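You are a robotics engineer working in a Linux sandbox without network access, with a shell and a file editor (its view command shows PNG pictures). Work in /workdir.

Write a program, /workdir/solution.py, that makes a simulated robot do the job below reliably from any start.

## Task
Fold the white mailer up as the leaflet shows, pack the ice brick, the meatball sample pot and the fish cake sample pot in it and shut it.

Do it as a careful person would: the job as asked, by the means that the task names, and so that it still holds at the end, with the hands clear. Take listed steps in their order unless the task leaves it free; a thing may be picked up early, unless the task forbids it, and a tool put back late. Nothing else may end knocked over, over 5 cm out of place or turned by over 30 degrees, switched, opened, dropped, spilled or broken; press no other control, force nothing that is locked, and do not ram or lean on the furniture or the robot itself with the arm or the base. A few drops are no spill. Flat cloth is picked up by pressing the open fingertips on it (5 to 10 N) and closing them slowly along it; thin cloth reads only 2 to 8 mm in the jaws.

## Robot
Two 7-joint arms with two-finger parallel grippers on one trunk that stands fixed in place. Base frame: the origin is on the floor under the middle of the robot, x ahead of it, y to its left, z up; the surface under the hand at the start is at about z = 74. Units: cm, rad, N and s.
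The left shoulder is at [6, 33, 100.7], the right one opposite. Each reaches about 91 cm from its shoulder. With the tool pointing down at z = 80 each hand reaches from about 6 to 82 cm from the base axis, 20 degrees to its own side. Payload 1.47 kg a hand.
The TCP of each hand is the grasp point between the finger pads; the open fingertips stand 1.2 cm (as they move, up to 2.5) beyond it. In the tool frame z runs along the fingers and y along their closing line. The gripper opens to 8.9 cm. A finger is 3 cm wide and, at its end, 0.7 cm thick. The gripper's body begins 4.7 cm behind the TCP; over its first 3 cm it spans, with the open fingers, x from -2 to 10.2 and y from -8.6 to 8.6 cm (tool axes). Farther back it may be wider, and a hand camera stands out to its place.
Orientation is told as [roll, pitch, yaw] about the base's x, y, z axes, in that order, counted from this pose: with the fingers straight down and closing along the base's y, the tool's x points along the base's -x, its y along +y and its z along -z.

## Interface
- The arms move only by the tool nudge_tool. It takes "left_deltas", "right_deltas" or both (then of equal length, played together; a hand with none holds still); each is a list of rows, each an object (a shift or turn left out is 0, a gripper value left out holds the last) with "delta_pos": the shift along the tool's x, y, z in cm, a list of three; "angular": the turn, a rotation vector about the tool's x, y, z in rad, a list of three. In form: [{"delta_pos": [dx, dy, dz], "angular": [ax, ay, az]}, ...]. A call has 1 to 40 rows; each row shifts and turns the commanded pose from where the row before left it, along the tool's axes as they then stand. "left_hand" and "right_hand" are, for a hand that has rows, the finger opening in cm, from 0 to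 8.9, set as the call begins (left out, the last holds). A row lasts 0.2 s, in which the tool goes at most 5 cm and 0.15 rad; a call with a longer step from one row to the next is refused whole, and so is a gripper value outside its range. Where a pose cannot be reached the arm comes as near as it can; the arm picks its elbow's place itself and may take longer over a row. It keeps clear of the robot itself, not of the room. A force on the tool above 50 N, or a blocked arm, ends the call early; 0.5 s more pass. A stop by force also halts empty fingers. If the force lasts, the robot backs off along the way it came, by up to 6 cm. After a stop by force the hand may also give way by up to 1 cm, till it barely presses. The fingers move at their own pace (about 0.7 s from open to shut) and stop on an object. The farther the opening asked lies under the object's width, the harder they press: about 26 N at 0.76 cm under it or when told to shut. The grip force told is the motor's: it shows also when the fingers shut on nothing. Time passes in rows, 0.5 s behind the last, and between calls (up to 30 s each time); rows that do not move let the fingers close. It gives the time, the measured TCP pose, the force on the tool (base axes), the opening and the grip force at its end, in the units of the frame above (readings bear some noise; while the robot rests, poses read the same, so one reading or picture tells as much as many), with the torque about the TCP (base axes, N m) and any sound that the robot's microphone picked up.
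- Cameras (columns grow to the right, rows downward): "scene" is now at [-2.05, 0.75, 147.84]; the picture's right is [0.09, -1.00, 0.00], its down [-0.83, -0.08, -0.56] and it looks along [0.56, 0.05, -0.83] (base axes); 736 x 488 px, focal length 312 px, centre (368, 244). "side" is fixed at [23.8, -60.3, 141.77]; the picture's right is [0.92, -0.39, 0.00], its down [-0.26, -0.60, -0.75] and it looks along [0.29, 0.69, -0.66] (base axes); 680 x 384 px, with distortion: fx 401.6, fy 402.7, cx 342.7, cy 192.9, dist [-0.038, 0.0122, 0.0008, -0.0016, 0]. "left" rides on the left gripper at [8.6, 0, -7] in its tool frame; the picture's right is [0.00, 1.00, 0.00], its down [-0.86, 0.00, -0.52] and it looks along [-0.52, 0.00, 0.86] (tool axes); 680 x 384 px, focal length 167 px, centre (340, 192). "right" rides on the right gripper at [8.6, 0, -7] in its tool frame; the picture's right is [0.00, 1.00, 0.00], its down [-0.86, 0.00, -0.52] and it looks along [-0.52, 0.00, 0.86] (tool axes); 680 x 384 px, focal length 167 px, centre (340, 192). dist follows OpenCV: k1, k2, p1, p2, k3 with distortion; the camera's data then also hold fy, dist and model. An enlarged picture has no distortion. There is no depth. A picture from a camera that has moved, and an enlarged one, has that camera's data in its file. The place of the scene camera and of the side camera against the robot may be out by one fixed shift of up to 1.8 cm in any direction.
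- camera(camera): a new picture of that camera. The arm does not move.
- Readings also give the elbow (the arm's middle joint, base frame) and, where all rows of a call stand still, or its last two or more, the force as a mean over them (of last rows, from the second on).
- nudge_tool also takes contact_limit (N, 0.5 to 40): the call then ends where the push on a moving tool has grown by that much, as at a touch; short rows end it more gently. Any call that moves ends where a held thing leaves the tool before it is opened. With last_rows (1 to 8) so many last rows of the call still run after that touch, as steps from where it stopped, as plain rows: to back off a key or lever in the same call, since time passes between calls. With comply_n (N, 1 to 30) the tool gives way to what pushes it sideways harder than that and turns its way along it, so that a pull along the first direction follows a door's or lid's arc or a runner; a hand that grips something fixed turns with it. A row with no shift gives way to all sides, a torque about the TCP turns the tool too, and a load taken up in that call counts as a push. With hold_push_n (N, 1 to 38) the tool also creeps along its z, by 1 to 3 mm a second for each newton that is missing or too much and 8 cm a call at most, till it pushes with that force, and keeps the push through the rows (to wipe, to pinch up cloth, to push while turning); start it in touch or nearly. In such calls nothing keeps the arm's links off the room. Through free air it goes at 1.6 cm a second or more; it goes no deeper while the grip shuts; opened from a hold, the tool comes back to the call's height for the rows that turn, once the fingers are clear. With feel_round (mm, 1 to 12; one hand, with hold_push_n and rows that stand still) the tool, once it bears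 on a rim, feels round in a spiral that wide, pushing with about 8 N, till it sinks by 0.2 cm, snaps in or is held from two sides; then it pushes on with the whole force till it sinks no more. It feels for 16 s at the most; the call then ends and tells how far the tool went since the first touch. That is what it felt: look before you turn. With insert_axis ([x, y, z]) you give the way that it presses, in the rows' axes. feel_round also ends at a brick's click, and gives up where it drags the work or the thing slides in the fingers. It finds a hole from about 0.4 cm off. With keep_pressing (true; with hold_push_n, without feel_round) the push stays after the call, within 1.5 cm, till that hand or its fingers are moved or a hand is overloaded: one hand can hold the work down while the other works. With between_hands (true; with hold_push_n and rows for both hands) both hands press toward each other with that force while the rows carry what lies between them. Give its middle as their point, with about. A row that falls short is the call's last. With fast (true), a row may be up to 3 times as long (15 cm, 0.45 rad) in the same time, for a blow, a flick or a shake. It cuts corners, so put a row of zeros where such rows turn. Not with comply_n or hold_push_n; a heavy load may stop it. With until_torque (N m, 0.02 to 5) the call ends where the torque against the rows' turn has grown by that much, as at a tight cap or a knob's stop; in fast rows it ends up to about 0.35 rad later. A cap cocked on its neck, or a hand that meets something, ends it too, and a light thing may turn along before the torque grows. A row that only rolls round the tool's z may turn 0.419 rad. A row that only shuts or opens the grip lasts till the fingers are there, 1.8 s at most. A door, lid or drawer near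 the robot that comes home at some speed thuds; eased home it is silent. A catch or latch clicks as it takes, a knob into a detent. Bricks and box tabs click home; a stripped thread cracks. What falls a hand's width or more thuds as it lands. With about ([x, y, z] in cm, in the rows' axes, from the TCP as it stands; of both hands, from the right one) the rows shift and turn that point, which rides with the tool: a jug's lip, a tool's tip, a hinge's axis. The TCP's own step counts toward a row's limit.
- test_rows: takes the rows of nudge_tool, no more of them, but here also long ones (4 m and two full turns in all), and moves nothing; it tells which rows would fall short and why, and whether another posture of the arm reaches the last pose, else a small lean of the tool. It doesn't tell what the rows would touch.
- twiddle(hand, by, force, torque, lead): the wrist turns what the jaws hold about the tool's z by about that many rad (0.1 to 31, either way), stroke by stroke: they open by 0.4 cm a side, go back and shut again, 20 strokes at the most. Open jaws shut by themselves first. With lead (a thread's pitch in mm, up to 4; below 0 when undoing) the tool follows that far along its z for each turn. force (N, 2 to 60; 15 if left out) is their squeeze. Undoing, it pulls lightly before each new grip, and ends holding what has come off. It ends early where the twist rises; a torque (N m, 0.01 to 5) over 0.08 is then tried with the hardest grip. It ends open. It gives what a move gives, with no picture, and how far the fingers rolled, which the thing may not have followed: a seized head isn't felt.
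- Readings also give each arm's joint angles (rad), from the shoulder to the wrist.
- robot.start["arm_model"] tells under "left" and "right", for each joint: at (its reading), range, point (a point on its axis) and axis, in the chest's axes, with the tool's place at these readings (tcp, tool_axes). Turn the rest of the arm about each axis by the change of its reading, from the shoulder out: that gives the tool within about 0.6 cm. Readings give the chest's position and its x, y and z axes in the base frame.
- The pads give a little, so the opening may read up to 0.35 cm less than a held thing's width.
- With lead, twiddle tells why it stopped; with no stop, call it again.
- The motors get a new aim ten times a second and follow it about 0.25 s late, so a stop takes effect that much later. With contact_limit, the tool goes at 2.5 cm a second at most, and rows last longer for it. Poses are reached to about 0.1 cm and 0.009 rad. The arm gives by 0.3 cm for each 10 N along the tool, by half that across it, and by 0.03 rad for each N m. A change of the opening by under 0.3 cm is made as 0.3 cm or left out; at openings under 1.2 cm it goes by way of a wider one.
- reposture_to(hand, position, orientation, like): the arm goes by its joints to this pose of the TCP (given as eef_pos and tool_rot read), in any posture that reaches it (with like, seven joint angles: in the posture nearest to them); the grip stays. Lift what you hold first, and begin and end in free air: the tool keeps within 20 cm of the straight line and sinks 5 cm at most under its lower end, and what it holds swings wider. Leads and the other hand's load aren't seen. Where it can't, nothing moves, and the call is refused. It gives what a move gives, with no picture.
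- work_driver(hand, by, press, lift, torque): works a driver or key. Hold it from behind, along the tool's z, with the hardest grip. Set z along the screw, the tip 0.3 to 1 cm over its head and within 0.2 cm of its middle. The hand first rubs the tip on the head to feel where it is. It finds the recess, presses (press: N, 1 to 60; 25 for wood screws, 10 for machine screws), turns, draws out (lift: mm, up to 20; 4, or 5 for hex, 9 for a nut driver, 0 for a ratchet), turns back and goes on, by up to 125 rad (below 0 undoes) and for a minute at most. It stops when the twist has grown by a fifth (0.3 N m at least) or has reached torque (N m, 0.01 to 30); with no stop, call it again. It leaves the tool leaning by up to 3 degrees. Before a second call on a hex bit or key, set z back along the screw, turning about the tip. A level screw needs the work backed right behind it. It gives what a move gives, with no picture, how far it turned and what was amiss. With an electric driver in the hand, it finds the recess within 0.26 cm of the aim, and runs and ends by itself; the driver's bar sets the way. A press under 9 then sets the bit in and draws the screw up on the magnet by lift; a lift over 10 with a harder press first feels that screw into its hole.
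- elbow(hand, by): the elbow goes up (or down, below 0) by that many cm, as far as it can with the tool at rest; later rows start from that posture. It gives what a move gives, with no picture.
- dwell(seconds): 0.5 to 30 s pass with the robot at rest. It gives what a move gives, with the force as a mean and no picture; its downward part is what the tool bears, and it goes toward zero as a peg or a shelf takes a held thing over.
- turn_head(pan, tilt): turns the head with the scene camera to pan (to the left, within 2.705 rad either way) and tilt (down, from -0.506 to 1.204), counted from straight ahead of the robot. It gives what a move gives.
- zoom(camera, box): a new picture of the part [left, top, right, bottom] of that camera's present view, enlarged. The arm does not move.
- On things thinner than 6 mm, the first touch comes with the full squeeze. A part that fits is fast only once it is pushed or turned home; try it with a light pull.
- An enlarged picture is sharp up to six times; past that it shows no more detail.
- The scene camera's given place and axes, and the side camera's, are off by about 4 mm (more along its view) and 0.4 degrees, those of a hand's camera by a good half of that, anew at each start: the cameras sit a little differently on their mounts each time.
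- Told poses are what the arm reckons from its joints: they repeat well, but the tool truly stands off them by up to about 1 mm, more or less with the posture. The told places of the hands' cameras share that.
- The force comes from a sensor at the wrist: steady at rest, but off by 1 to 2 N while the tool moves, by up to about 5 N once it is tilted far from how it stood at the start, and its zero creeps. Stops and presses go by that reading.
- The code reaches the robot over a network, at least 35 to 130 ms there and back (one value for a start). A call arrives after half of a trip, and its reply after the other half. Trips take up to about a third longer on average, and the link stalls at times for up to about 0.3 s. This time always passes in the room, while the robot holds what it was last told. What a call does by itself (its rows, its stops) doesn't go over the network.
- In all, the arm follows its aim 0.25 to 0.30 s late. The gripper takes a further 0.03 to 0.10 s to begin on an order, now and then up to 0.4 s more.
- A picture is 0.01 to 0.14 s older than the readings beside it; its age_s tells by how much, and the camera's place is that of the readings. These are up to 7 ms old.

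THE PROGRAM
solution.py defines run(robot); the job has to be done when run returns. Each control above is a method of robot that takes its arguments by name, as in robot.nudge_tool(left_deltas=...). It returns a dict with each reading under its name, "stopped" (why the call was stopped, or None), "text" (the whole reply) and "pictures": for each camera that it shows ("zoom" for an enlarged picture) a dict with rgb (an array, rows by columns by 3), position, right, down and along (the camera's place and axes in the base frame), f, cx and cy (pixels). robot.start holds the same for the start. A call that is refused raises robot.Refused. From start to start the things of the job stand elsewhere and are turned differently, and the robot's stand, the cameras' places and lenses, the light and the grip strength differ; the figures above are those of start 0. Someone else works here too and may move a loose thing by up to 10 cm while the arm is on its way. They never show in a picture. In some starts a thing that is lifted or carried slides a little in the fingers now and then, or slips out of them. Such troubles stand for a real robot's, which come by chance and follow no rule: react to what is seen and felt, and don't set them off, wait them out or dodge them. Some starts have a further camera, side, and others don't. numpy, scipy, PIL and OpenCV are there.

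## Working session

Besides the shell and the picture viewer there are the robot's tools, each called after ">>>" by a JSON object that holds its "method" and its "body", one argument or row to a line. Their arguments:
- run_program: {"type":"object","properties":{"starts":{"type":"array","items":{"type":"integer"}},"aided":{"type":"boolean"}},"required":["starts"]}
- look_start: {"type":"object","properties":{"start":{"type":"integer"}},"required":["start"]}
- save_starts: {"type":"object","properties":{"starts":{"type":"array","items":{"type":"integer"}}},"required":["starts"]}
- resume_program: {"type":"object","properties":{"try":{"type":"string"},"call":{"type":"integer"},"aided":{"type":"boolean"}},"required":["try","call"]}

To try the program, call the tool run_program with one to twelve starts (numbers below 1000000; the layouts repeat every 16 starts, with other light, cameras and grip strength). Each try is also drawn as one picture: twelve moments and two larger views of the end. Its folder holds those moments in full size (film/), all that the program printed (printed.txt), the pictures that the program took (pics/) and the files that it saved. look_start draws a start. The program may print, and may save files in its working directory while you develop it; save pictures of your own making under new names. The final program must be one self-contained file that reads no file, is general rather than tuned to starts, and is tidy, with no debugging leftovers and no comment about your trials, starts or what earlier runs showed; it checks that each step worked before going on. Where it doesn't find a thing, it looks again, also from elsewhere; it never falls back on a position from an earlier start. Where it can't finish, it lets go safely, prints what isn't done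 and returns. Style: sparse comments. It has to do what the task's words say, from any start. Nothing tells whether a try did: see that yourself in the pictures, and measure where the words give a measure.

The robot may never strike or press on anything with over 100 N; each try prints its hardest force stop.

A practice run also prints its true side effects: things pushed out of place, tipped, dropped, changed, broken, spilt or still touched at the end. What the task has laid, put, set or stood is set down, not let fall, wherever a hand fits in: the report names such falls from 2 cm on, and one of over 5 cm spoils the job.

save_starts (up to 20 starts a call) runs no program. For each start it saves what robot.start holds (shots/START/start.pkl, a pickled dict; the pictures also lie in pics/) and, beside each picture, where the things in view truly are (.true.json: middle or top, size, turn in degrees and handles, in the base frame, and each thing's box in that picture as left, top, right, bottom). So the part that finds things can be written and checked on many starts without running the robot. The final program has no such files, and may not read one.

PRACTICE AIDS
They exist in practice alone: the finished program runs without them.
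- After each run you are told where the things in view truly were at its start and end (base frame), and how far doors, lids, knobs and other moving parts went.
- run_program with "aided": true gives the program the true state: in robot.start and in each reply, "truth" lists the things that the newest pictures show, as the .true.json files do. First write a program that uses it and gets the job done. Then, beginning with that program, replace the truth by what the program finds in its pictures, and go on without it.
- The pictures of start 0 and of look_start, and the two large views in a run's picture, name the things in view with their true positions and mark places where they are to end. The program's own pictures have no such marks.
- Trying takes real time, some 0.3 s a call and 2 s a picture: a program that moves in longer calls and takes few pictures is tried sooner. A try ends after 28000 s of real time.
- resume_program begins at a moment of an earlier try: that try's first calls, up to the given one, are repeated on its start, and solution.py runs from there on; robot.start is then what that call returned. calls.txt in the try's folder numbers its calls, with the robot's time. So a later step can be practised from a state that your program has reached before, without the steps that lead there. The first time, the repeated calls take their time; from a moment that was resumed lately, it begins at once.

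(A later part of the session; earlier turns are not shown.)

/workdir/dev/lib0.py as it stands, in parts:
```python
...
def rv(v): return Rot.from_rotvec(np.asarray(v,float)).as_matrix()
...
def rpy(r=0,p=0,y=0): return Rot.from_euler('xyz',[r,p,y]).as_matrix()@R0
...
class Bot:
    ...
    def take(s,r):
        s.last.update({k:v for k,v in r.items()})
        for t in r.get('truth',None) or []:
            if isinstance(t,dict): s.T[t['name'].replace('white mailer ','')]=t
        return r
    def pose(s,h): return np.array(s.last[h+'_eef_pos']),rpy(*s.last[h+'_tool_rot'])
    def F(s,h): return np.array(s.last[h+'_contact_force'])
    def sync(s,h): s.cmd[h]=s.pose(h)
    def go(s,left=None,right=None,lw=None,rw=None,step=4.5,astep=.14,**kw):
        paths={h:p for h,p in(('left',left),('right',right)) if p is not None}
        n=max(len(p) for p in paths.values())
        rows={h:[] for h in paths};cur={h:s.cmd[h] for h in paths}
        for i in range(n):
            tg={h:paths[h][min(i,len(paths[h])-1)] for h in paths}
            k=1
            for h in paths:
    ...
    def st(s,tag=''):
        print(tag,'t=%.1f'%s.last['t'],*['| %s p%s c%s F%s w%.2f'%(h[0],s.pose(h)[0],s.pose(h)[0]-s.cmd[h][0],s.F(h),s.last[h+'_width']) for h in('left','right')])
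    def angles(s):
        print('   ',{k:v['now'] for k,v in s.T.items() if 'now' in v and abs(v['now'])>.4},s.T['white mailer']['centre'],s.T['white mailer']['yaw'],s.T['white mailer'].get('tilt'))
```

```bash
cd /workdir; head -c 6500 runs/003_start14/printed.txt; ls runs/003_start14/pics/*.png | wc -l; cat > dev/mont.py <<'E'
import sys,glob
from PIL import Image,ImageDraw
# mont.py run pattern cols [scale] [idx...]
run=sorted(glob.glob(f'/workdir/runs/{sys.argv[1]}*'))[-1] if sys.argv[1]!='last' else sorted(glob.glob('/workdir/runs/*'),key=lambda s:int(s.split('/')[-1].split('_')[0]))[-1]
f=sorted(glob.glob(run+'/'+sys.argv[2]));c=int(sys.argv[3]);sc=float(sys.argv[4]) if len(sys.argv)>4 else 1
if len(sys.argv)>5: f=eval('f['+sys.argv[5]+']') if ':' in sys.argv[5] else [f[int(i)] for i in sys.argv[5].split(',')]
ims=[Image.open(x) for x in f];w=int(max(i.width for i in ims)*sc);h=int(max(i.height for i in ims)*sc)
W=Image.new('RGB',(w*c,h*((len(ims)+c-1)//c)))
for j,i in enumerate(ims):
    i=i.resize((int(i.width*sc),int(i.height*sc)),Image.LANCZOS);ImageDraw.Draw(i).text((3,3),f[j].split('/')[-1],fill=(255,0,0));W.paste(i,((j%c)*w,(j//c)*h))
W.save('/tmp/a.png');print(run,len(f),W.size)
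E
python3 dev/mont.py last 'pics/*zoom.png' 2
```

```text
<class 'list'>
0.3053700923919678 t: 1.0
left_eef_pos: [39.99, 23.99, 99.97]
left_tool_rot: [0.002, 0.001, 0.0]
left_contact_force: [0.2, -0.1, -0.1]
left_wrist_torque: [0.01, 0.04, -0.01]
left_width: 8.88
left_grasp_force: 0.1
left_joint angles: [0.62, -0.443, -0.309, 2.353, -0.14, 1.22, -2.754]
left_elbow: [0.39, 38.99, 129.32]
right_eef_pos: [44.99, -14.03, 94.98]
right_tool_rot: [-0.005, 0.0, -0.002]
right_contact_force: [0.2, -0.7, -0.2]
right_wrist_torque: [0.06, 0.01, 0.02]
right_width: 0.0
right_grasp_force: 21.5
right_joint angles: [1.552, -0.202, -1.045, 2.197, -0.206, 1.059, -2.524]
right_elbow: [10.5, -36.4, 129.89]
left joints allow a turn about the tool's z of: [0.349, -6.283]
right joints allow a turn about the tool's z of: [5.585, -1.047]
chest position: [0.01, -0.01, 100.7]
chest axes: [[1.0, 0.0, -0.0001], [0.0, 1.0, 0.0001], [0.0001, -0.0001, 1.0]]
head pan, tilt: [0.042, 1.019] dict_keys(['stopped', 'text', 't', 'left_eef_pos', 'left_tool_rot', 'left_contact_force', 'left_wrist_torque', 'left_width', 'left_grasp_force', 'left_joint angles', 'left_elbow', 'right_eef_pos', 'right_tool_rot', 'right_contact_force', 'right_wrist_torque', 'right_width', 'right_grasp_force', 'right_joint angles', 'right_elbow', "left joints allow a turn about the tool's z of", "right joints allow a turn about the tool's z of", 'chest position', 'chest axes', 'head pan, tilt', 'truth', 'pictures']) []
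 t=1.0 | l p[39.99 23.99 99.97] c[-0.01 -0.01 -0.03] F[ 0.2 -0.1 -0.1] w8.88 | r p[ 44.99 -14.03  94.98] c[-0.01 -0.03 -0.02] F[ 0.2 -0.7 -0.2] w0.00
SHORT left 0.83 0.135 , tilt: [0.042, 1.019]
SHORT right 0.88 0.189 , tilt: [0.042, 1.019]
 t=5.3 | l p[44.73 12.62 92.48] c[-0.27  0.62  0.48] F[ 0.1 -1.1  0.8] w8.88 | r p[45.   -8.74 90.48] c[ 0.   -0.74  0.48] F[-0.1  0.   0. ] w0.00
t: 5.3
left_eef_pos: [44.73, 12.62, 92.48]
left_tool_rot: [-2.938, 1.112, -1.438]
left_contact_force: [0.1, -1.1, 0.8]
left_wrist_torque: [0.02, -0.03, -0.04]
left_width: 8.88
left_grasp_force: 0.0
left_joint angles: [0.148, 0.738, -0.29, 2.171, 1.581, 2.232, -2.962]
left_elbow: [29.4, 30.98, 119.0]
right_eef_pos: [45.0, -8.74, 90.48]
right_tool_rot: [-0.002, -0.002, 1.382]
right_contact_force: [-0.1, 0.0, 0.0]
right_wrist_torque: [0.0, -0.01, 0.0]
right_width: 0.0
right_grasp_force: 21.0
right_joint angles: [2.639, -1.862, -1.0, 2.056, -1.588, 2.201, -3.063]
right_elbow: [33.41, -43.0, 95.01]
right hand out of reach, approached as far as the arm can: row 17 (row 17: joint 7 at its end (1 is at the shoulder); short by 0.4 cm and 0.087 rad)
left joints allow a turn about the tool's z of: [0.0, -5.934]
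right joints allow a turn about the tool's z of: [6.109, 0.0]
chest position: [0.0, -0.0, 100.7]
chest axes: [[1.0, 0.0, 0.0], [0.0, 1.0, 0.0], [0.0, 0.0, 1.0]]
head pan, tilt: [0.042, 1.019]
SHORT right 0.88 0.189 , tilt: [0.042, 1.019]
SHORT right 0.94 0.19 , tilt: [0.042, 1.019]
4.984018325805664
SHORT left 1.67 0.134 , tilt: [0.042, 1.019]
SHORT right 3.77 0.187 , tilt: [0.042, 1.019]
SHORT left 2.28 0.133 , tilt: [0.042, 1.019]
 t=15.7 | l p[41.88  3.51 76.87] c[ 0.58  2.11 -0.63] F[ 0.2 -0.2  1.1] w0.00 | r p[ 37.31 -27.58  82.63] c[-3.69  0.42  0.63] F[ 0.  -0.1  0. ] w0.00
STOPPED stopped in row 2 (left hand): the force on the tool changed by as much as was asked; the commanded pose now lies on the row's line, as far along as the tool got
 t=16.7 | l p[41.85  3.54 76.87] c[0. 0. 0.] F[0.  0.2 1.1] w0.00 | r p[ 37.3  -27.57  82.64] c[-3.7   0.43  0.64] F[ 0.  -0.1  0. ] w0.00
t: 16.7
left_eef_pos: [41.85, 3.54, 76.87]
left_tool_rot: [0.089, -0.087, -0.051]
left_contact_force: [0.0, 0.2, 1.1]
left_wrist_torque: [-0.01, 0.03, -0.01]
left_width: 0.0
left_grasp_force: 21.4
left_joint angles: [0.784, 0.325, -0.061, 2.278, -0.206, 0.536, -2.286]
left_elbow: [16.4, 23.09, 126.8]
right_eef_pos: [37.3, -27.57, 82.64]
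right_tool_rot: [-0.002, -0.002, -0.187]
right_contact_force: [0.0, -0.1, 0.0]
right_wrist_torque: [0.01, 0.01, 0.01]
right_width: 0.0
right_grasp_force: 21.9
right_joint angles: [1.662, -1.679, -1.325, 2.628, -1.41, 1.785, -1.803]
right_elbow: [13.71, -61.71, 98.81]
left joints allow a turn about the tool's z of: [0.873, -6.283]
chest position: [0.0, -0.0, 100.7]
chest axes: [[1.0, 0.0, 0.0], [0.0, 1.0, 0.0], [0.0, 0.0, 1.0]]
head pan, tilt: [0.042, 1.019]
stopped in row 2 (left hand): the force on the tool changed by as much as was asked; the commanded pose now lies on the row's line, as far along as the tool got
zero t=17.7 | l p[41.85  3.54 76.88] c[0.   0.   0.01] F[-0.2  0.4  0.9] w0.00 | r p[ 37.3  -27.57  82.64] c[-3.7   0.43  0.64] F[ 0.1 -0.2  0. ] w0.00
zero t=18.7 | l p[41.85  3.53 76.88] c[ 0.   -0.01  0.01] F[-0.1  0.3  0.8] w0.00 | r p[ 37.3  -27.57  82.64] c[-3.7   0.43  0.64] F[-0.1 -0.1  0. ] w0.00
zero t=19.7 | l p[41.85  3.53 76.88] c[ 0.   -0.01  0.01] F[-0.2  0.4  0.8] w0.00 | r p[ 37.3  -27.57  82.64] c[-3.7   0.43  0.64] F[-0.2  0.   0. ] w0.00
down t=20.5 | l p[41.87  3.51 76.85] c[ 0.02 -0.03  0.13] F[-0.8  0.9  3.7] w0.00 | r p[ 37.3  -27.57  82.64] c[-3.7   0.43  0.64] F[-0.1  0.   0. ] w0.00
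down t=21.3 | l p[41.88  3.5  76.83] c[ 0.03 -0.04  0.26] F[-2.   2.   6.6] w0.00 | r p[ 37.3  -27.57  82.64] c[-3.7   0.43  0.64] F[-0.2  0.   0. ] w0.00
down t=22.1 | l p[41.9   3.49 76.82] c[ 0.05 -0.05  0.4 ] F[-2.6  2.5  8.6] w0.00 | r p[ 37.29 -27.57  82.64] c[-3.71  0.43  0.64] F[-0.1 -0.1 -0.1] w0.00
zero t=23.1 | l p[41.9   3.49 76.82] c[ 0.05 -0.05  0.4 ] F[-2.6  2.5  8.7] w0.00 | r p[ 37.29 -27.57  82.64] c[-3.71  0.43  0.64] F[ 0.1 -0.1  0. ] w0.00
zero t=24.1 | l p[41.9   3.48 76.82] c[ 0.05 -0.06  0.4 ] F[-2.5  2.5  8.7] w0.00 | r p[ 37.29 -27.57  82.64] c[-3.71  0.43  0.64] F[-0.2  0.   0.1] w0.00
zero t=25.1 | l p[41.9   3.48 76.82] c[ 0.05 -0.06  0.4 ] F[-2.5  2.5  8.7] w0.00 | r p[ 37.29 -27.57  82.64] c[-3.71  0.43  0.64] F[-0.1  0.   0.1] w0.00
side t=25.9 | l p[41.92  3.56 76.84] c[ 0.07 -0.28  0.42] F[-0.8 -2.3  6.4] w0.00 | r p[ 37.3  -27.58  82.64] c[-3.7   0.42  0.64] F[-0.1 -0.1  0. ] w0.00
    {} [41.4, 1.4, 74.1] -90.0 0
side t=26.6 | l p[41.89  3.78 76.84] c[ 0.04 -0.36  0.42] F[-0.4 -3.2  7.8] w0.00 | r p[ 37.29 -27.58  82.64] c[-3.71  0.42  0.64] F[ 0.  -0.1  0. ] w0.00
    {} [41.4, 1.5, 74.1] -90.0 0
side t=27.5 | l p[41.88  4.1  76.84] c[ 0.03 -0.34  0.42] F[-1.  -2.8  7.2] w0.00 | r p[ 37.3  -27.57  82.64] c[-3.7   0.43  0.64] F[0.  0.  0.1] w0.00
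    {} [41.4, 1.7, 74.1] -90.0 0
side t=28.3 | l p[41.9   4.39 76.84] c[ 0.05 -0.35  0.42] F[-0.1 -3. 9
/workdir/runs/003_start14 5 (1472, 1464)
```

View /tmp/a.png

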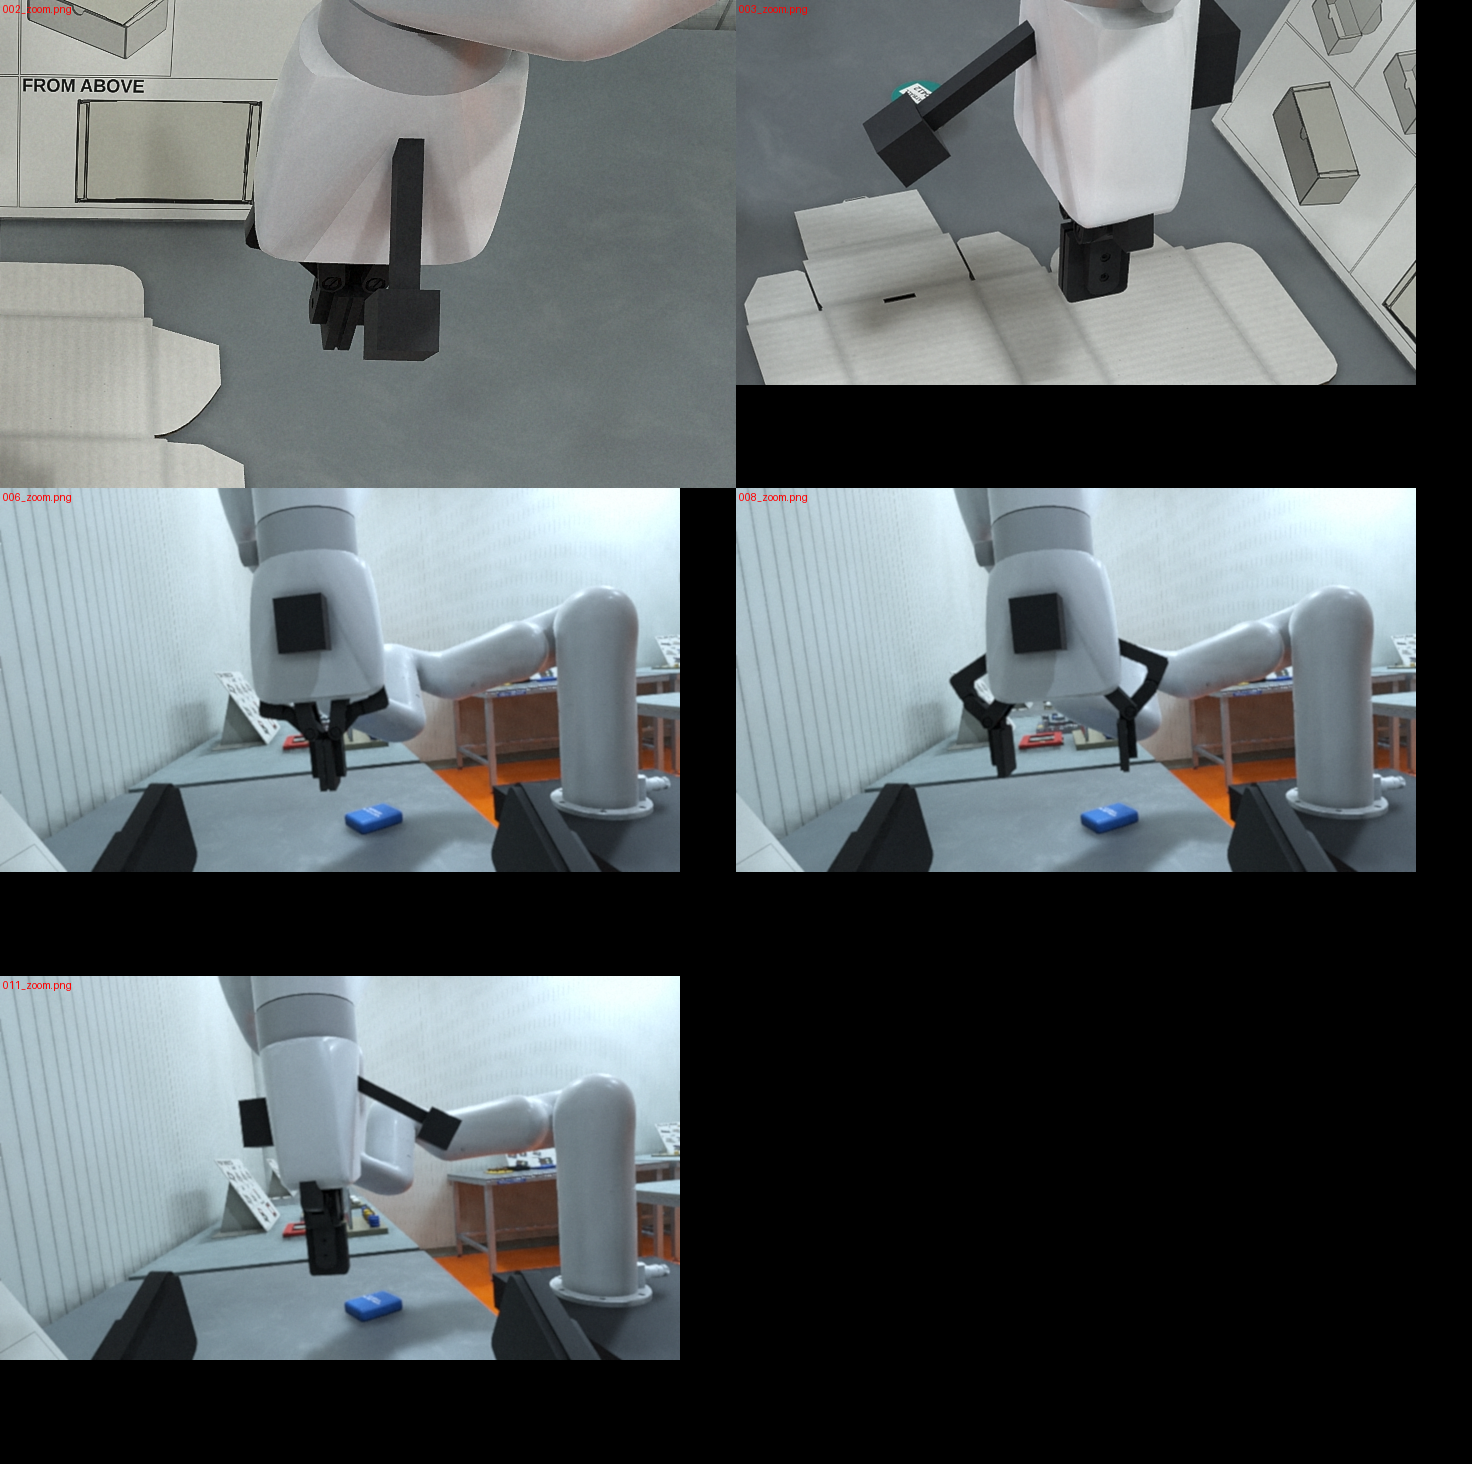

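```bash
cd /workdir; python3 - <<'E'
s=open('dev/lib0.py').read()
s=s.replace("""                return r
        s.cmd.update(cur)""","""                return r
            if 'out of reach' in r['text'] or 'as far as' in r['text']:
                print('REACH',[l for l in r['text'].split('\\n') if 'reach' in l or 'as far as' in l])
                for h in paths: s.sync(h)
                return r
        s.cmd.update(cur)
        ex=r['text'].split('head pan')[-1].split('\\n')[1:]+[l for l in r['text'].split('\\n') if 'sound' in l or 'heard' in l]
        if ex: print('NOTE',ex)""")
s+='''
def yawpath(p0,p1,y0,y1,n=8):
    return [(np.asarray(p0)+(np.asarray(p1)-np.asarray(p0))*k/n,rpy(0,0,np.radians(y0+(y1-y0)*k/n))) for k in range(1,n+1)]
def look(b,P,c='side',w=90):
    p=b.r.start['pictures'][c]
    d=np.array(P)-p['position'];x=p['cx']+p['f']*(d@p['right'])/(d@p['along']);y=p['cy']+p['f']*(d@p['down'])/(d@p['along'])
    H,W=p['rgb'].shape[:2];h=w*H/W
    return b.take(b.r.zoom(camera=c,box=[int(x-w),max(0,int(y-h)),int(x+w),int(y+h)]))
'''
open('dev/lib0.py','w').write(s)
E
cat > dev/e2.py <<'E'
def run(robot):
    b=Bot(robot);D=np.radians
    C=np.array([41.3,1.4,74.]);M=np.array([[0,1,0],[-1,0,0],[0,0,1.]])
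    W=lambda u,v,w: C+M@[u,v,w]
    def at(tip,R,off=(0,0,2.43)): return (tip-R@np.array(off),R)
    b.go(right=yawpath(b.cmd['right'][0],[40,-16,92],0,-270),left=yawpath(b.cmd['left'][0],[42,20,92],0,0),lw=0,rw=0);b.st()
    RL=rv([-D(35),0,0])@rpy()
    RR=rpy(0,0,D(90))
    b.go(left=[at(W(-6,2,4),RL)],right=[at(W(5,-12.5,4),RR)])
    b.go(left=[at(W(-6,2,1.2),RL)],right=[at(W(5,-12.5,.6),RR)]);b.st()
    b.go(right=[at(W(5,-12.5,-.5),RR)],step=.1,contact_limit=3);b.st('table')
    b.go(left=[at(W(-6,2,0.0),RL)]);b.st('hold')
    z0=b.pose('right')[0][2]-2.43-74;print('z0',z0)
    b.go(right=[at(W(5,-11.5,z0+.06),RR)]);b.st()
    for v in (-11.2,-11.1,-11.0,-10.9,-10.85):
        b.go(right=[at(W(5,v,z0+.06),RR)]);b.st(f'v{v}');b.angles()
    look(b,W(3,-8,2))
    for a in (3,6,10,15,20,30,40):
        v=-5.15-5.0*np.cos(D(a))-.7;w=5.0*np.sin(D(a))
        b.go(right=[at(W(5,v,z0+.06+w),RR)],step=.3);b.st(f'a{a}');b.angles()
    look(b,W(3,-8,2))
E
cat dev/lib0.py dev/e2.py > solution.py
```

```text
(no output)
```

>>> {"method": "run_program", "body": {
  "starts": [14],
  "aided": true
}}

```text
start 14: the program ran to its end; ended at 26 s after 20 calls; force stops 0; side effects: sample box is still touched; picture: runs/004_start14/film.png
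truly, at the start (base frame, cm): white mailer middle [41.3, 1.4, 74.1], turned -90.0 degrees; ice brick middle [39.3, -34.6, 75.0], turned 115.0 degrees; white mailer inside top [41.7, 1.4, 74.3], turned -90.0 degrees; meatball sample pot middle [49.0, 31.0, 75.1], turned 112.0 degrees; fish cake sample pot middle [29.4, 22.3, 75.1], turned -35.0 degrees; white mailer right inner wall middle [41.3, -16.5, 74.1], turned to 0.0 degrees (shut 90.0, open 0.0); white mailer right wall top middle [41.3, -13.6, 74.1], turned to -0.0 degrees (shut 90.0, open 0.0); white mailer right outer wall middle [41.3, -10.6, 74.1], turned to -0.0 degrees (shut 90.0, open 0.0); white mailer right back ear middle [48.9, -9.8, 74.1], turned to 0.0 degrees (shut 90.0, open 0.0); white mailer right front ear middle [33.6, -9.8, 74.1], turned to -0.0 degrees (shut 90.0, open 0.0); white mailer right lid wing middle [56.8, -8.7, 74.1], turned to 0.0 degrees (shut 90.0, open 0.0); white mailer left inner wall middle [41.3, 19.3, 74.1], turned to -0.0 degrees (shut 90.0, open 0.0); white mailer left wall top middle [41.3, 16.4, 74.1], turned to -0.0 degrees (shut 90.0, open 0.0); white mailer back wall middle [49.1, 1.4, 74.1], turned to -0.0 degrees (shut 90.0, open 0.0); white mailer left outer wall middle [41.3, 13.4, 74.1], turned to -0.0 degrees (shut 90.0, open 0.0); white mailer front wall middle [33.5, 1.4, 74.1], turned to 0.0 degrees (shut 90.0, open 0.0)
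truly, at the end (base frame, cm): white mailer middle [41.3, 1.4, 74.1], turned -90.0 degrees; ice brick middle [39.3, -34.6, 75.0], turned 115.0 degrees; white mailer inside top [41.7, 1.4, 74.3], turned -90.0 degrees; meatball sample pot middle [49.0, 31.0, 75.1], turned 112.0 degrees; fish cake sample pot middle [29.4, 22.3, 75.1], turned -35.0 degrees; white mailer left outer wall middle [41.4, 13.4, 74.1], turned to 0.0 degrees (shut 90.0, open 0.0); white mailer left back ear middle [49.0, 12.6, 74.1], turned to 0.0 degrees (shut 90.0, open 0.0); white mailer front wall middle [33.6, 1.4, 74.2], turned to 0.0 degrees (shut 90.0, open 0.0); white mailer left wall top middle [41.4, 16.4, 74.2], turned to -0.0 degrees (shut 90.0, open 0.0); white mailer right front ear middle [33.6, -9.8, 74.2], turned to 0.0 degrees (shut 90.0, open 0.0); white mailer back wall middle [49.1, 1.4, 74.1], turned to 0.0 degrees (shut 90.0, open 0.0); white mailer left front ear middle [33.7, 12.7, 74.1], turned to 0.0 degrees (shut 90.0, open 0.0); white mailer left inner wall middle [41.4, 19.3, 74.2], turned to -0.0 degrees (shut 90.0, open 0.0); white mailer right outer wall middle [41.3, -10.6, 74.2], turned to 0.0 degrees (shut 90.0, open 0.0); white mailer left lid wing middle [56.9, 11.5, 74.2], turned to 0.0 degrees (shut 90.0, open 0.0); white mailer right wall top middle [41.3, -13.6, 74.2], turned to -0.0 degrees (shut 90.0, open 0.0)
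truly, parts that move: white mailer right inner wall turns from 90 (shut) to 0 (open) degrees: 0 at the start, 0 to 0 on the way, 0 at the end; white mailer right wall top turns from 90 (shut) to 0 (open) degrees: -0 at the start, -0 to -0 on the way, -0 at the end; white mailer right outer wall turns from 90 (shut) to 0 (open) degrees: -0 at the start, -0 to -0 on the way, 0 at the end; white mailer right back ear turns from 90 (shut) to 0 (open) degrees: 0 at the start, 0 to 0 on the way, 0 at the end; white mailer right front ear turns from 90 (shut) to 0 (open) degrees: -0 at the start, -0 to -0 on the way, 0 at the end; white mailer right lid wing turns from 90 (shut) to 0 (open) degrees: 0 at the start, 0 to 0 on the way, 0 at the end; white mailer left inner wall turns from 90 (shut) to 0 (open) degrees: -0 at the start, -0 to -0 on the way, -0 at the end; white mailer left wall top turns from 90 (shut) to 0 (open) degrees: -0 at the start, -0 to -0 on the way, -0 at the end
6.44] c[-0.09 -0.06  0.45] F[-2.9  0.7 10.8] w0.00 | r p[28.79 -3.62 76.46] c[-0.01  0.    0.01] F[-0.2  0.   0.1] w0.00
z0 0.029999999999986926
 t=15.3 | l p[43.22  8.73 76.44] c[-0.08 -0.06  0.45] F[-2.8  0.6 10.7] w0.00 | r p[29.81 -3.55 76.54] c[0.01 0.05 0.02] F[-0.1  0.2 -0.1] w0.00
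v-11.2 t=16.1 | l p[43.22  8.73 76.44] c[-0.08 -0.06  0.45] F[-2.7  0.6 10.8] w0.00 | r p[30.11 -3.55 76.54] c[0.01 0.05 0.02] F[-0.1  0.  -0.1] w0.00
    {} [41.3, 1.4, 74.1] -90.0 0
v-11.1 t=16.9 | l p[43.22  8.73 76.44] c[-0.08 -0.06  0.45] F[-2.7  0.6 10.7] w0.00 | r p[30.2  -3.55 76.56] c[0.   0.05 0.04] F[-0.1 -0.2 -0.2] w0.00
    {} [41.3, 1.4, 74.1] -90.0 0
v-11.0 t=17.7 | l p[43.22  8.72 76.44] c[-0.08 -0.07  0.45] F[-2.6  0.5 10.7] w0.00 | r p[30.27 -3.53 76.57] c[-0.03  0.07  0.05] F[-0.9 -0.4  1.2] w0.00
    {} [41.3, 1.4, 74.1] -90.0 0
v-10.9 t=18.5 | l p[43.22  8.72 76.44] c[-0.08 -0.07  0.45] F[-2.6  0.4 10.7] w0.00 | r p[30.32 -3.52 76.59] c[-0.08  0.08  0.07] F[-1.8 -0.4  2.6] w0.00
    {} [41.3, 1.4, 74.1] -90.0 0
v-10.85 t=19.3 | l p[43.23  8.72 76.44] c[-0.07 -0.07  0.45] F[-2.5  0.4 10.6] w0.00 | r p[30.39 -3.53 76.64] c[-0.06  0.07  0.12] F[-2.   0.5  3.2] w0.00
    {} [41.3, 1.4, 74.1] -90.0 0
a3 t=20.1 | l p[43.23  8.72 76.44] c[-0.07 -0.07  0.45] F[-2.5  0.5 10.7] w0.00 | r p[30.49 -3.57 76.74] c[ 0.03  0.03 -0.04] F[ 0.1  0.  -0.1] w0.00
    {} [41.3, 1.4, 74.1] -90.0 0
a6 t=20.9 | l p[43.23  8.72 76.44] c[-0.07 -0.07  0.45] F[-2.4  0.4 10.7] w0.00 | r p[30.5  -3.59 77.  ] c[ 0.02  0.01 -0.04] F[ 0.   0.1 -0.1] w0.00
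    {} [41.3, 1.4, 74.1] -90.0 0
a10 t=21.9 | l p[43.23  8.72 76.44] c[-0.07 -0.07  0.45] F[-2.4  0.5 10.6] w0.00 | r p[30.52 -3.58 77.41] c[-0.01  0.02  0.02] F[ 0.  -0.1 -0.2] w0.00
    {} [41.3, 1.4, 74.1] -90.0 0
a15 t=22.9 | l p[43.23  8.72 76.44] c[-0.07 -0.07  0.45] F[-2.5  0.5 10.7] w0.00 | r p[30.61 -3.58 77.74] c[-0.01  0.02 -0.07] F[-0.1  0.1  0. ] w0.00
    {} [41.3, 1.4, 74.1] -90.0 0
a20 t=23.9 | l p[43.24  8.72 76.44] c[-0.06 -0.07  0.45] F[-2.4  0.5 10.6] w0.00 | r p[30.8  -3.55 78.27] c[0.05 0.05 0.04] F[-0.2 -0.1  0. ] w0.00
    {} [41.3, 1.4, 74.1] -90.0 0
a30 t=25.1 | l p[43.24  8.72 76.44] c[-0.06 -0.07  0.45] F[-2.3  0.3 10.6] w0.00 | r p[31.15 -3.54 78.99] c[ 0.03  0.06 -0.03] F[0.  0.  0.1] w0.00
    {} [41.3, 1.4, 74.1] -90.0 0
a40 t=26.3 | l p[43.24  8.72 76.44] c[-0.06 -0.07  0.45] F[-2.3  0.4 10.6] w0.00 | r p[31.63 -3.59 79.73] c[ 0.01  0.01 -0.  ] F[-0.2  0.  -0.2] w0.00
    {} [41.3, 1.4, 74.1] -90.0 0
```

```bash
cd /workdir; cat $(ls -d runs/* | tail -1)/printed.txt | cut -c1-250; python3 dev/mont.py last 'pics/*zoom.png' 2
```

```text
 t=8.6 | l p[41.9  19.9  92.07] c[-0.1  -0.1   0.07] F[0.2 0.  0.2] w0.00 | r p[ 40.03 -16.04  91.82] c[ 0.03 -0.04 -0.18] F[ 0.1  0.  -0.2] w0.00
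 t=11.7 | l p[43.24  8.7  77.25] c[-0.06 -0.09  0.06] F[ 0.  -0.6  0.8] w0.00 | r p[28.84 -3.55 76.92] c[ 0.04  0.05 -0.11] F[0.3 0.2 0.2] w0.00
STOPPED stopped in row 7 (right hand): the force on the tool changed by as much as was asked; the commanded pose now lies on the row's line, as far along as the tool got
table t=13.7 | l p[43.23  8.73 77.27] c[-0.07 -0.06  0.08] F[ 0.  -0.8  0.8] w0.00 | r p[28.8  -3.62 76.45] c[0. 0. 0.] F[-0.2  0.   0. ] w0.00
hold t=14.5 | l p[43.21  8.73 76.44] c[-0.09 -0.06  0.45] F[-2.9  0.7 10.8] w0.00 | r p[28.79 -3.62 76.46] c[-0.01  0.    0.01] F[-0.2  0.   0.1] w0.00
z0 0.029999999999986926
 t=15.3 | l p[43.22  8.73 76.44] c[-0.08 -0.06  0.45] F[-2.8  0.6 10.7] w0.00 | r p[29.81 -3.55 76.54] c[0.01 0.05 0.02] F[-0.1  0.2 -0.1] w0.00
v-11.2 t=16.1 | l p[43.22  8.73 76.44] c[-0.08 -0.06  0.45] F[-2.7  0.6 10.8] w0.00 | r p[30.11 -3.55 76.54] c[0.01 0.05 0.02] F[-0.1  0.  -0.1] w0.00
    {} [41.3, 1.4, 74.1] -90.0 0
v-11.1 t=16.9 | l p[43.22  8.73 76.44] c[-0.08 -0.06  0.45] F[-2.7  0.6 10.7] w0.00 | r p[30.2  -3.55 76.56] c[0.   0.05 0.04] F[-0.1 -0.2 -0.2] w0.00
    {} [41.3, 1.4, 74.1] -90.0 0
v-11.0 t=17.7 | l p[43.22  8.72 76.44] c[-0.08 -0.07  0.45] F[-2.6  0.5 10.7] w0.00 | r p[30.27 -3.53 76.57] c[-0.03  0.07  0.05] F[-0.9 -0.4  1.2] w0.00
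    {} [41.3, 1.4, 74.1] -90.0 0
v-10.9 t=18.5 | l p[43.22  8.72 76.44] c[-0.08 -0.07  0.45] F[-2.6  0.4 10.7] w0.00 | r p[30.32 -3.52 76.59] c[-0.08  0.08  0.07] F[-1.8 -0.4  2.6] w0.00
    {} [41.3, 1.4, 74.1] -90.0 0
v-10.85 t=19.3 | l p[43.23  8.72 76.44] c[-0.07 -0.07  0.45] F[-2.5  0.4 10.6] w0.00 | r p[30.39 -3.53 76.64] c[-0.06  0.07  0.12] F[-2.   0.5  3.2] w0.00
    {} [41.3, 1.4, 74.1] -90.0 0
a3 t=20.1 | l p[43.23  8.72 76.44] c[-0.07 -0.07  0.45] F[-2.5  0.5 10.7] w0.00 | r p[30.49 -3.57 76.74] c[ 0.03  0.03 -0.04] F[ 0.1  0.  -0.1] w0.00
    {} [41.3, 1.4, 74.1] -90.0 0
a6 t=20.9 | l p[43.23  8.72 76.44] c[-0.07 -0.07  0.45] F[-2.4  0.4 10.7] w0.00 | r p[30.5  -3.59 77.  ] c[ 0.02  0.01 -0.04] F[ 0.   0.1 -0.1] w0.00
    {} [41.3, 1.4, 74.1] -90.0 0
a10 t=21.9 | l p[43.23  8.72 76.44] c[-0.07 -0.07  0.45] F[-2.4  0.5 10.6] w0.00 | r p[30.52 -3.58 77.41] c[-0.01  0.02  0.02] F[ 0.  -0.1 -0.2] w0.00
    {} [41.3, 1.4, 74.1] -90.0 0
a15 t=22.9 | l p[43.23  8.72 76.44] c[-0.07 -0.07  0.45] F[-2.5  0.5 10.7] w0.00 | r p[30.61 -3.58 77.74] c[-0.01  0.02 -0.07] F[-0.1  0.1  0. ] w0.00
    {} [41.3, 1.4, 74.1] -90.0 0
a20 t=23.9 | l p[43.24  8.72 76.44] c[-0.06 -0.07  0.45] F[-2.4  0.5 10.6] w0.00 | r p[30.8  -3.55 78.27] c[0.05 0.05 0.04] F[-0.2 -0.1  0. ] w0.00
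    {} [41.3, 1.4, 74.1] -90.0 0
a30 t=25.1 | l p[43.24  8.72 76.44] c[-0.06 -0.07  0.45] F[-2.3  0.3 10.6] w0.00 | r p[31.15 -3.54 78.99] c[ 0.03  0.06 -0.03] F[0.  0.  0.1] w0.00
    {} [41.3, 1.4, 74.1] -90.0 0
a40 t=26.3 | l p[43.24  8.72 76.44] c[-0.06 -0.07  0.45] F[-2.3  0.4 10.6] w0.00 | r p[31.63 -3.59 79.73] c[ 0.01  0.01 -0.  ] F[-0.2  0.  -0.2] w0.00
    {} [41.3, 1.4, 74.1] -90.0 0
/workdir/runs/004_start14 2 (1360, 385)
```

View /tmp/a.png

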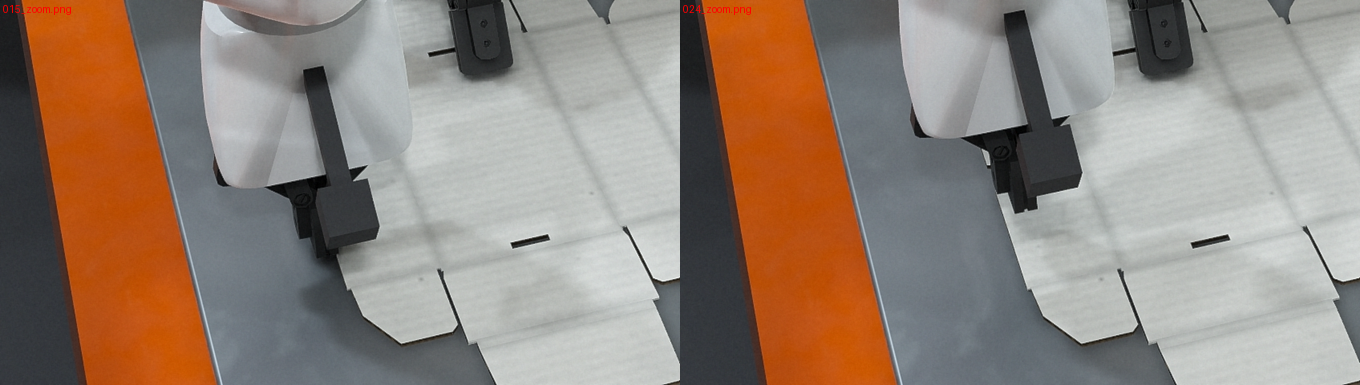

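```bash
cd /workdir; cat >> dev/lib0.py <<'E'
import builtins
_log=open('log.txt','w')
def print(*a,**k):
    builtins.print(*a,file=_log,**k);_log.flush()
E
cat > dev/e3.py <<'E'
def run(robot):
    b=Bot(robot);D=np.radians
    b.go(right=yawpath(b.cmd['right'][0],[52,-25,88],0,-90),rw=0)
    def touch(R,tag,hs):
        P=np.array([52,-25,74.])
        low=max(-(R@np.array([x,y,2.43]))[2] for x in(-1.5,1.5) for y in hs)
        b.go(right=[(P+[0,0,low+2],R)]);b.go(right=[(P+[0,0,low+.3],R)]*2)
        f0=b.F('right')
        out=[]
        for dz in(0,-.15,-.3,-.45,-.6,-.75,-.9):
            b.go(right=[(P+[0,0,low+dz],R)]*2);f=b.F('right')-f0
            out.append((round(b.pose('right')[0][2]-74,2),round(float(f[2]),1)))
            if f[2]>4: break
        print(tag,'box',round(low,2),[(float(a),c) for a,c in out],Rot.from_matrix(b.pose('right')[1]@R.T).as_rotvec()*57)
        b.go(right=[(P+[0,0,low+2],R)])
    Rb=rpy(0,0,D(-90))
    for a in(0,5,10,20,30,45,55): touch(rv([0,-D(a),0])@Rb,f'closed ytilt {a}',(-.7,.7))
    for a in(5,10,20,30,45,55): touch(rv([D(a),0,0])@Rb,f'closed xtilt {a}',(-.7,.7))
    b.go(right=[(np.array([52,-25,82.]),Rb)],rw=8.9)
    for a in(0,10,20,30):
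        R=rv([0,-D(a),0])@Rb;P=np.array([52,-25,74.])
        low=max(-(R@np.array([x,y,1.2]))[2] for x in(-1.5,1.5) for y in(-5.15,5.15))
        b.go(right=[(P+[0,0,low+1],R)]*2);f0=b.F('right');out=[]
        for dz in(0,-.15,-.3,-.45,-.6,-.75,-.9):
            b.go(right=[(P+[0,0,low+dz],R)]*2);f=b.F('right')-f0
            out.append((float(round(b.pose('right')[0][2]-74,2)),round(float(f[2]),1)))
            if f[2]>4: break
        print('open',a,round(low,2),out,b.last['right_width'])
        b.go(right=[(P+[0,0,low+2],R)])
E
cat dev/lib0.py dev/e3.py > solution.py
cat > dev/lg.sh <<'E'
#!/bin/bash
d=$(ls -d /workdir/runs/* | sort -t/ -k4 -n | tail -1); cat $d/log.txt 2>/dev/null || find $d -name log.txt -exec cat {} \;
E
chmod +x dev/lg.sh
```

```text
(no output)
```

>>> {"method": "run_program", "body": {
  "starts": [14]
}}

```text
start 14: the program ran to its end; ended at 97 s after 93 calls; force stops 0; side effects: none; picture: runs/005_start14/film.png
truly, at the start (base frame, cm): white mailer middle [41.3, 1.4, 74.1], turned -90.0 degrees; ice brick middle [39.3, -34.6, 75.0], turned 115.0 degrees; white mailer inside top [41.7, 1.4, 74.3], turned -90.0 degrees; meatball sample pot middle [49.0, 31.0, 75.1], turned 112.0 degrees; fish cake sample pot middle [29.4, 22.3, 75.1], turned -35.0 degrees; white mailer right inner wall middle [41.3, -16.5, 74.1], turned to 0.0 degrees (shut 90.0, open 0.0); white mailer right wall top middle [41.3, -13.6, 74.1], turned to -0.0 degrees (shut 90.0, open 0.0); white mailer right outer wall middle [41.3, -10.6, 74.1], turned to -0.0 degrees (shut 90.0, open 0.0); white mailer right back ear middle [48.9, -9.8, 74.1], turned to 0.0 degrees (shut 90.0, open 0.0); white mailer right front ear middle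 [33.6, -9.8, 74.1], turned to -0.0 degrees (shut 90.0, open 0.0); white mailer right lid wing middle [56.8, -8.7, 74.1], turned to 0.0 degrees (shut 90.0, open 0.0); white mailer left inner wall middle [41.3, 19.3, 74.1], turned to -0.0 degrees (shut 90.0, open 0.0); white mailer left wall top middle [41.3, 16.4, 74.1], turned to -0.0 degrees (shut 90.0, open 0.0); white mailer back wall middle [49.1, 1.4, 74.1], turned to -0.0 degrees (shut 90.0, open 0.0); white mailer left outer wall middle [41.3, 13.4, 74.1], turned to -0.0 degrees (shut 90.0, open 0.0); white mailer front wall middle [33.5, 1.4, 74.1], turned to 0.0 degrees (shut 90.0, open 0.0)
truly, at the end (base frame, cm): white mailer middle [41.3, 1.4, 74.1], turned -90.0 degrees; ice brick middle [39.3, -34.6, 75.0], turned 115.0 degrees; white mailer inside top [41.7, 1.4, 74.3], turned -90.0 degrees; meatball sample pot middle [49.0, 31.0, 75.1], turned 112.0 degrees; fish cake sample pot middle [29.4, 22.3, 75.1], turned -35.0 degrees; white mailer right inner wall middle [41.3, -16.5, 74.1], turned to 0.0 degrees (shut 90.0, open 0.0); white mailer right back ear middle [48.9, -9.8, 74.1], turned to 0.0 degrees (shut 90.0, open 0.0); white mailer right wall top middle [41.3, -13.6, 74.1], turned to -0.0 degrees (shut 90.0, open 0.0); white mailer right lid wing middle [56.8, -8.7, 74.1], turned to 0.0 degrees (shut 90.0, open 0.0); white mailer right outer wall middle [41.3, -10.6, 74.1], turned to -0.0 degrees (shut 90.0, open 0.0); white mailer right front ear middle [33.6, -9.8, 74.1], turned to -0.0 degrees (shut 90.0, open 0.0); white mailer back wall middle [49.1, 1.4, 74.1], turned to -0.0 degrees (shut 90.0, open 0.0); white mailer lid middle [56.7, 1.4, 74.1], turned to -0.0 degrees (shut 90.0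, open 0.0); white mailer tuck flap middle [64.0, 1.4, 74.1], turned to -0.0 degrees (shut 90.0, open 0.0); white mailer left inner wall middle [41.3, 19.3, 74.1], turned to -0.0 degrees (shut 90.0, open 0.0); white mailer left wall top middle [41.3, 16.4, 74.1], turned to -0.0 degrees (shut 90.0, open 0.0)
truly, parts that move: white mailer right inner wall turns from 90 (shut) to 0 (open) degrees: 0 at the start, 0 to 0 on the way, 0 at the end; white mailer right wall top turns from 90 (shut) to 0 (open) degrees: -0 at the start, -0 to -0 on the way, -0 at the end; white mailer right outer wall turns from 90 (shut) to 0 (open) degrees: -0 at the start, -0 to -0 on the way, -0 at the end; white mailer right back ear turns from 90 (shut) to 0 (open) degrees: 0 at the start, 0 to 0 on the way, 0 at the end; white mailer right front ear turns from 90 (shut) to 0 (open) degrees: -0 at the start, -0 to -0 on the way, -0 at the end; white mailer right lid wing turns from 90 (shut) to 0 (open) degrees: 0 at the start, 0 to 0 on the way, 0 at the end; white mailer left inner wall turns from 90 (shut) to 0 (open) degrees: -0 at the start, -0 to -0 on the way, -0 at the end; white mailer left wall top turns from 90 (shut) to 0 (open) degrees: -0 at the start, -0 to -0 on the way, -0 at the end
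```

```bash
cd /workdir; dev/lg.sh; ls runs/005*
```

```text
closed ytilt 0 box 2.43 [(2.43, 2.4), (2.42, 5.1)] [-0.11  0.17 -0.13]
closed ytilt 5 box 2.48 [(2.49, 0.0), (2.45, 4.0), (2.44, 7.5)] [ 0.11  0.02 -0.13]
closed ytilt 10 box 2.51 [(2.46, 0.4), (2.46, 2.4), (2.45, 7.9)] [-0.11  0.03 -0.18]
closed ytilt 20 box 2.52 [(2.49, -0.1), (2.42, 2.6), (2.42, 5.4)] [-0.11 -0.22 -0.13]
closed ytilt 30 box 2.45 [(2.41, 0.0), (2.32, 0.7), (2.31, 4.1)] [-0.11 -0.02 -0.13]
closed ytilt 45 box 2.21 [(2.17, -0.3), (2.08, -0.1), (2.08, 4.4)] [ 0.11 -0.09  0.1 ]
closed ytilt 55 box 1.97 [(1.99, 3.9), (1.99, 6.9)] [-0.06 -0.12 -0.01]
closed xtilt 5 box 2.55 [(2.54, 1.2), (2.54, 4.8)] [-0.19 -0.11 -0.02]
closed xtilt 10 box 2.65 [(2.64, 2.4), (2.64, 5.2)] [-0.09 -0.06 -0.02]
closed xtilt 20 box 2.8 [(2.8, 1.1), (2.79, 5.0)] [-0.12 -0.11 -0.05]
closed xtilt 30 box 2.85 [(2.85, 1.0), (2.85, 4.9)] [-0.21 -0.1  -0.07]
closed xtilt 45 box 2.78 [(2.77, 1.2), (2.76, 5.1)] [-0.08 -0.2   0.02]
closed xtilt 55 box 2.62 [(2.61, 2.6), (2.61, 5.4)] [ 0.   -0.23 -0.05]
open 0 1.2 [(1.24, 1.5), (1.24, 5.0)] 8.92
open 10 2.08 [(2.05, 1.4), (2.01, 4.5)] 8.92
open 20 2.89 [(2.84, -0.2), (2.8, 2.1), (2.66, 4.4)] 8.96
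open 30 3.61 [(3.55, 0.1), (3.5, 2.5), (3.31, 3.4), (3.13, 3.2), (2.98, 3.0), (2.86, 4.2)] 8.96
calls.txt
film
film.png
log.txt
pics
printed.txt
solution.py
```

```bash
cd /workdir; cat > dev/e4.py <<'E'
def run(robot):
    b=Bot(robot);D=np.radians
    C=np.array([41.35,1.4,74.]);M=np.array([[0,1,0],[-1,0,0],[0,0,1.]])
    W=lambda u,v,w: C+M@[u,v,w]
    def at(tip,R,off=(0,0,2.43)): return (tip-R@np.array(off),R)
    b.go(right=yawpath(b.cmd['right'][0],[40,-16,92],0,0),left=yawpath(b.cmd['left'][0],[42,20,92],0,0),lw=0,rw=0);b.st()
    RL=rv([-D(40),0,0])@rpy()
    RR=rv([D(0),0,0])@rpy(0,0,D(0))
    o=(-1.5,0,2.43)
    b.go(left=[at(W(-7,2,4),RL)],right=[at(W(5,-11.5,4),RR,o)])
    b.go(left=[at(W(-7,2,1.2),RL)],right=[at(W(5,-11.5,.6),RR,o)]);b.st()
    b.go(left=[at(W(-7,2,-0.2),RL)]);b.st('hold')
    b.go(right=[at(W(5,-11,.03),RR,o)]);b.st()
    for v in (-10.6,-10.5,-10.4,-10.3,-10.2):
        b.go(right=[at(W(5,v,.03),RR,o)]);b.st(f'v{v}');b.angles()
    look(b,W(3,-8,2))
    for a in (3,6,10,15,20,30,45,60,75,90):
        v=-5.15-5.0*np.cos(D(a));w=min(5.0*np.sin(D(a)),3.5)
        b.go(right=[at(W(5,v,.03+w),RR,o)],step=.3);b.st(f'a{a}');b.angles()
    look(b,W(3,-8,2))
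    for v in (-6,-7,-8,-10):
        b.go(right=[at(W(5,v,3.5),RR,o)],step=.5);b.st(f'v{v}');b.angles()
    for i in range(3):
        b.take(robot.dwell(seconds=5));b.angles()
    look(b,W(3,-8,2))
E
cat dev/lib0.py dev/e4.py > solution.py
```

```text
(no output)
```

>>> {"method": "run_program", "body": {
  "starts": [14],
  "aided": true
}}

```text
start 14: the program ran to its end; ended at 44 s after 30 calls; force stops 0; side effects: sample box is still touched; picture: runs/006_start14/film.png
truly, at the start (base frame, cm): white mailer middle [41.3, 1.4, 74.1], turned -90.0 degrees; ice brick middle [39.3, -34.6, 75.0], turned 115.0 degrees; white mailer inside top [41.7, 1.4, 74.3], turned -90.0 degrees; meatball sample pot middle [49.0, 31.0, 75.1], turned 112.0 degrees; fish cake sample pot middle [29.4, 22.3, 75.1], turned -35.0 degrees; white mailer right inner wall middle [41.3, -16.5, 74.1], turned to 0.0 degrees (shut 90.0, open 0.0); white mailer right wall top middle [41.3, -13.6, 74.1], turned to -0.0 degrees (shut 90.0, open 0.0); white mailer right outer wall middle [41.3, -10.6, 74.1], turned to -0.0 degrees (shut 90.0, open 0.0); white mailer right back ear middle [48.9, -9.8, 74.1], turned to 0.0 degrees (shut 90.0, open 0.0); white mailer right front ear middle [33.6, -9.8, 74.1], turned to -0.0 degrees (shut 90.0, open 0.0); white mailer right lid wing middle [56.8, -8.7, 74.1], turned to 0.0 degrees (shut 90.0, open 0.0); white mailer left inner wall middle [41.3, 19.3, 74.1], turned to -0.0 degrees (shut 90.0, open 0.0); white mailer left wall top middle [41.3, 16.4, 74.1], turned to -0.0 degrees (shut 90.0, open 0.0); white mailer back wall middle [49.1, 1.4, 74.1], turned to -0.0 degrees (shut 90.0, open 0.0); white mailer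 left outer wall middle [41.3, 13.4, 74.1], turned to -0.0 degrees (shut 90.0, open 0.0); white mailer front wall middle [33.5, 1.4, 74.1], turned to 0.0 degrees (shut 90.0, open 0.0)
truly, at the end (base frame, cm): white mailer middle [41.6, 1.3, 74.1], turned -89.0 degrees; ice brick middle [39.3, -34.6, 75.0], turned 115.0 degrees; white mailer inside top [42.0, 1.3, 74.3], turned -89.0 degrees; meatball sample pot middle [49.0, 31.0, 75.1], turned 112.0 degrees; fish cake sample pot middle [29.4, 22.3, 75.1], turned -35.0 degrees; white mailer left outer wall middle [41.4, 13.3, 74.2], turned to 0.1 degrees (shut 90.0, open 0.0); white mailer left back ear middle [49.1, 12.6, 74.2], turned to 0.1 degrees (shut 90.0, open 0.0); white mailer left wall top middle [41.4, 16.3, 74.2], turned to -0.0 degrees (shut 90.0, open 0.0); white mailer front wall middle [33.8, 1.2, 74.2], turned to 1.3 degrees (shut 90.0, open 0.0); white mailer right front ear middle [34.0, -10.0, 74.2], turned to -0.0 degrees (shut 90.0, open 0.0); white mailer left inner wall middle [41.3, 19.2, 74.2], turned to -0.0 degrees (shut 90.0, open 0.0); white mailer left front ear middle [33.8, 12.4, 74.2], turned to 0.0 degrees (shut 90.0, open 0.0); white mailer back wall middle [49.4, 1.4, 74.1], turned to 0.0 degrees (shut 90.0, open 0.0); white mailer left lid wing middle [57.0, 11.6, 74.1], turned to 0.0 degrees (shut 90.0, open 0.0); white mailer right outer wall middle [41.7, -10.7, 74.2], turned to -0.0 degrees (shut 90.0, open 0.0); white mailer lid middle [57.0, 1.5, 74.2], turned to -0.0 degrees (shut 90.0, open 0.0)
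truly, parts that move: white mailer right inner wall turns from 90 (shut) to 0 (open) degrees: 0 at the start, 0 to 0 on the way, 0 at the end; white mailer right wall top turns from 90 (shut) to 0 (open) degrees: -0 at the start, -0 to -0 on the way, -0 at the end; white mailer right outer wall turns from 90 (shut) to 0 (open) degrees: -0 at the start, -0 to -0 on the way, -0 at the end; white mailer right back ear turns from 90 (shut) to 0 (open) degrees: 0 at the start, 0 to 0 on the way, 0 at the end; white mailer right front ear turns from 90 (shut) to 0 (open) degrees: -0 at the start, -0 to -0 on the way, -0 at the end; white mailer right lid wing turns from 90 (shut) to 0 (open) degrees: 0 at the start, 0 to 0 on the way, 0 at the end; white mailer left inner wall turns from 90 (shut) to 0 (open) degrees: -0 at the start, -0 to -0 on the way, -0 at the end; white mailer left wall top turns from 90 (shut) to 0 (open) degrees: -0 at the start, -0 to -0 on the way, -0 at the end
```

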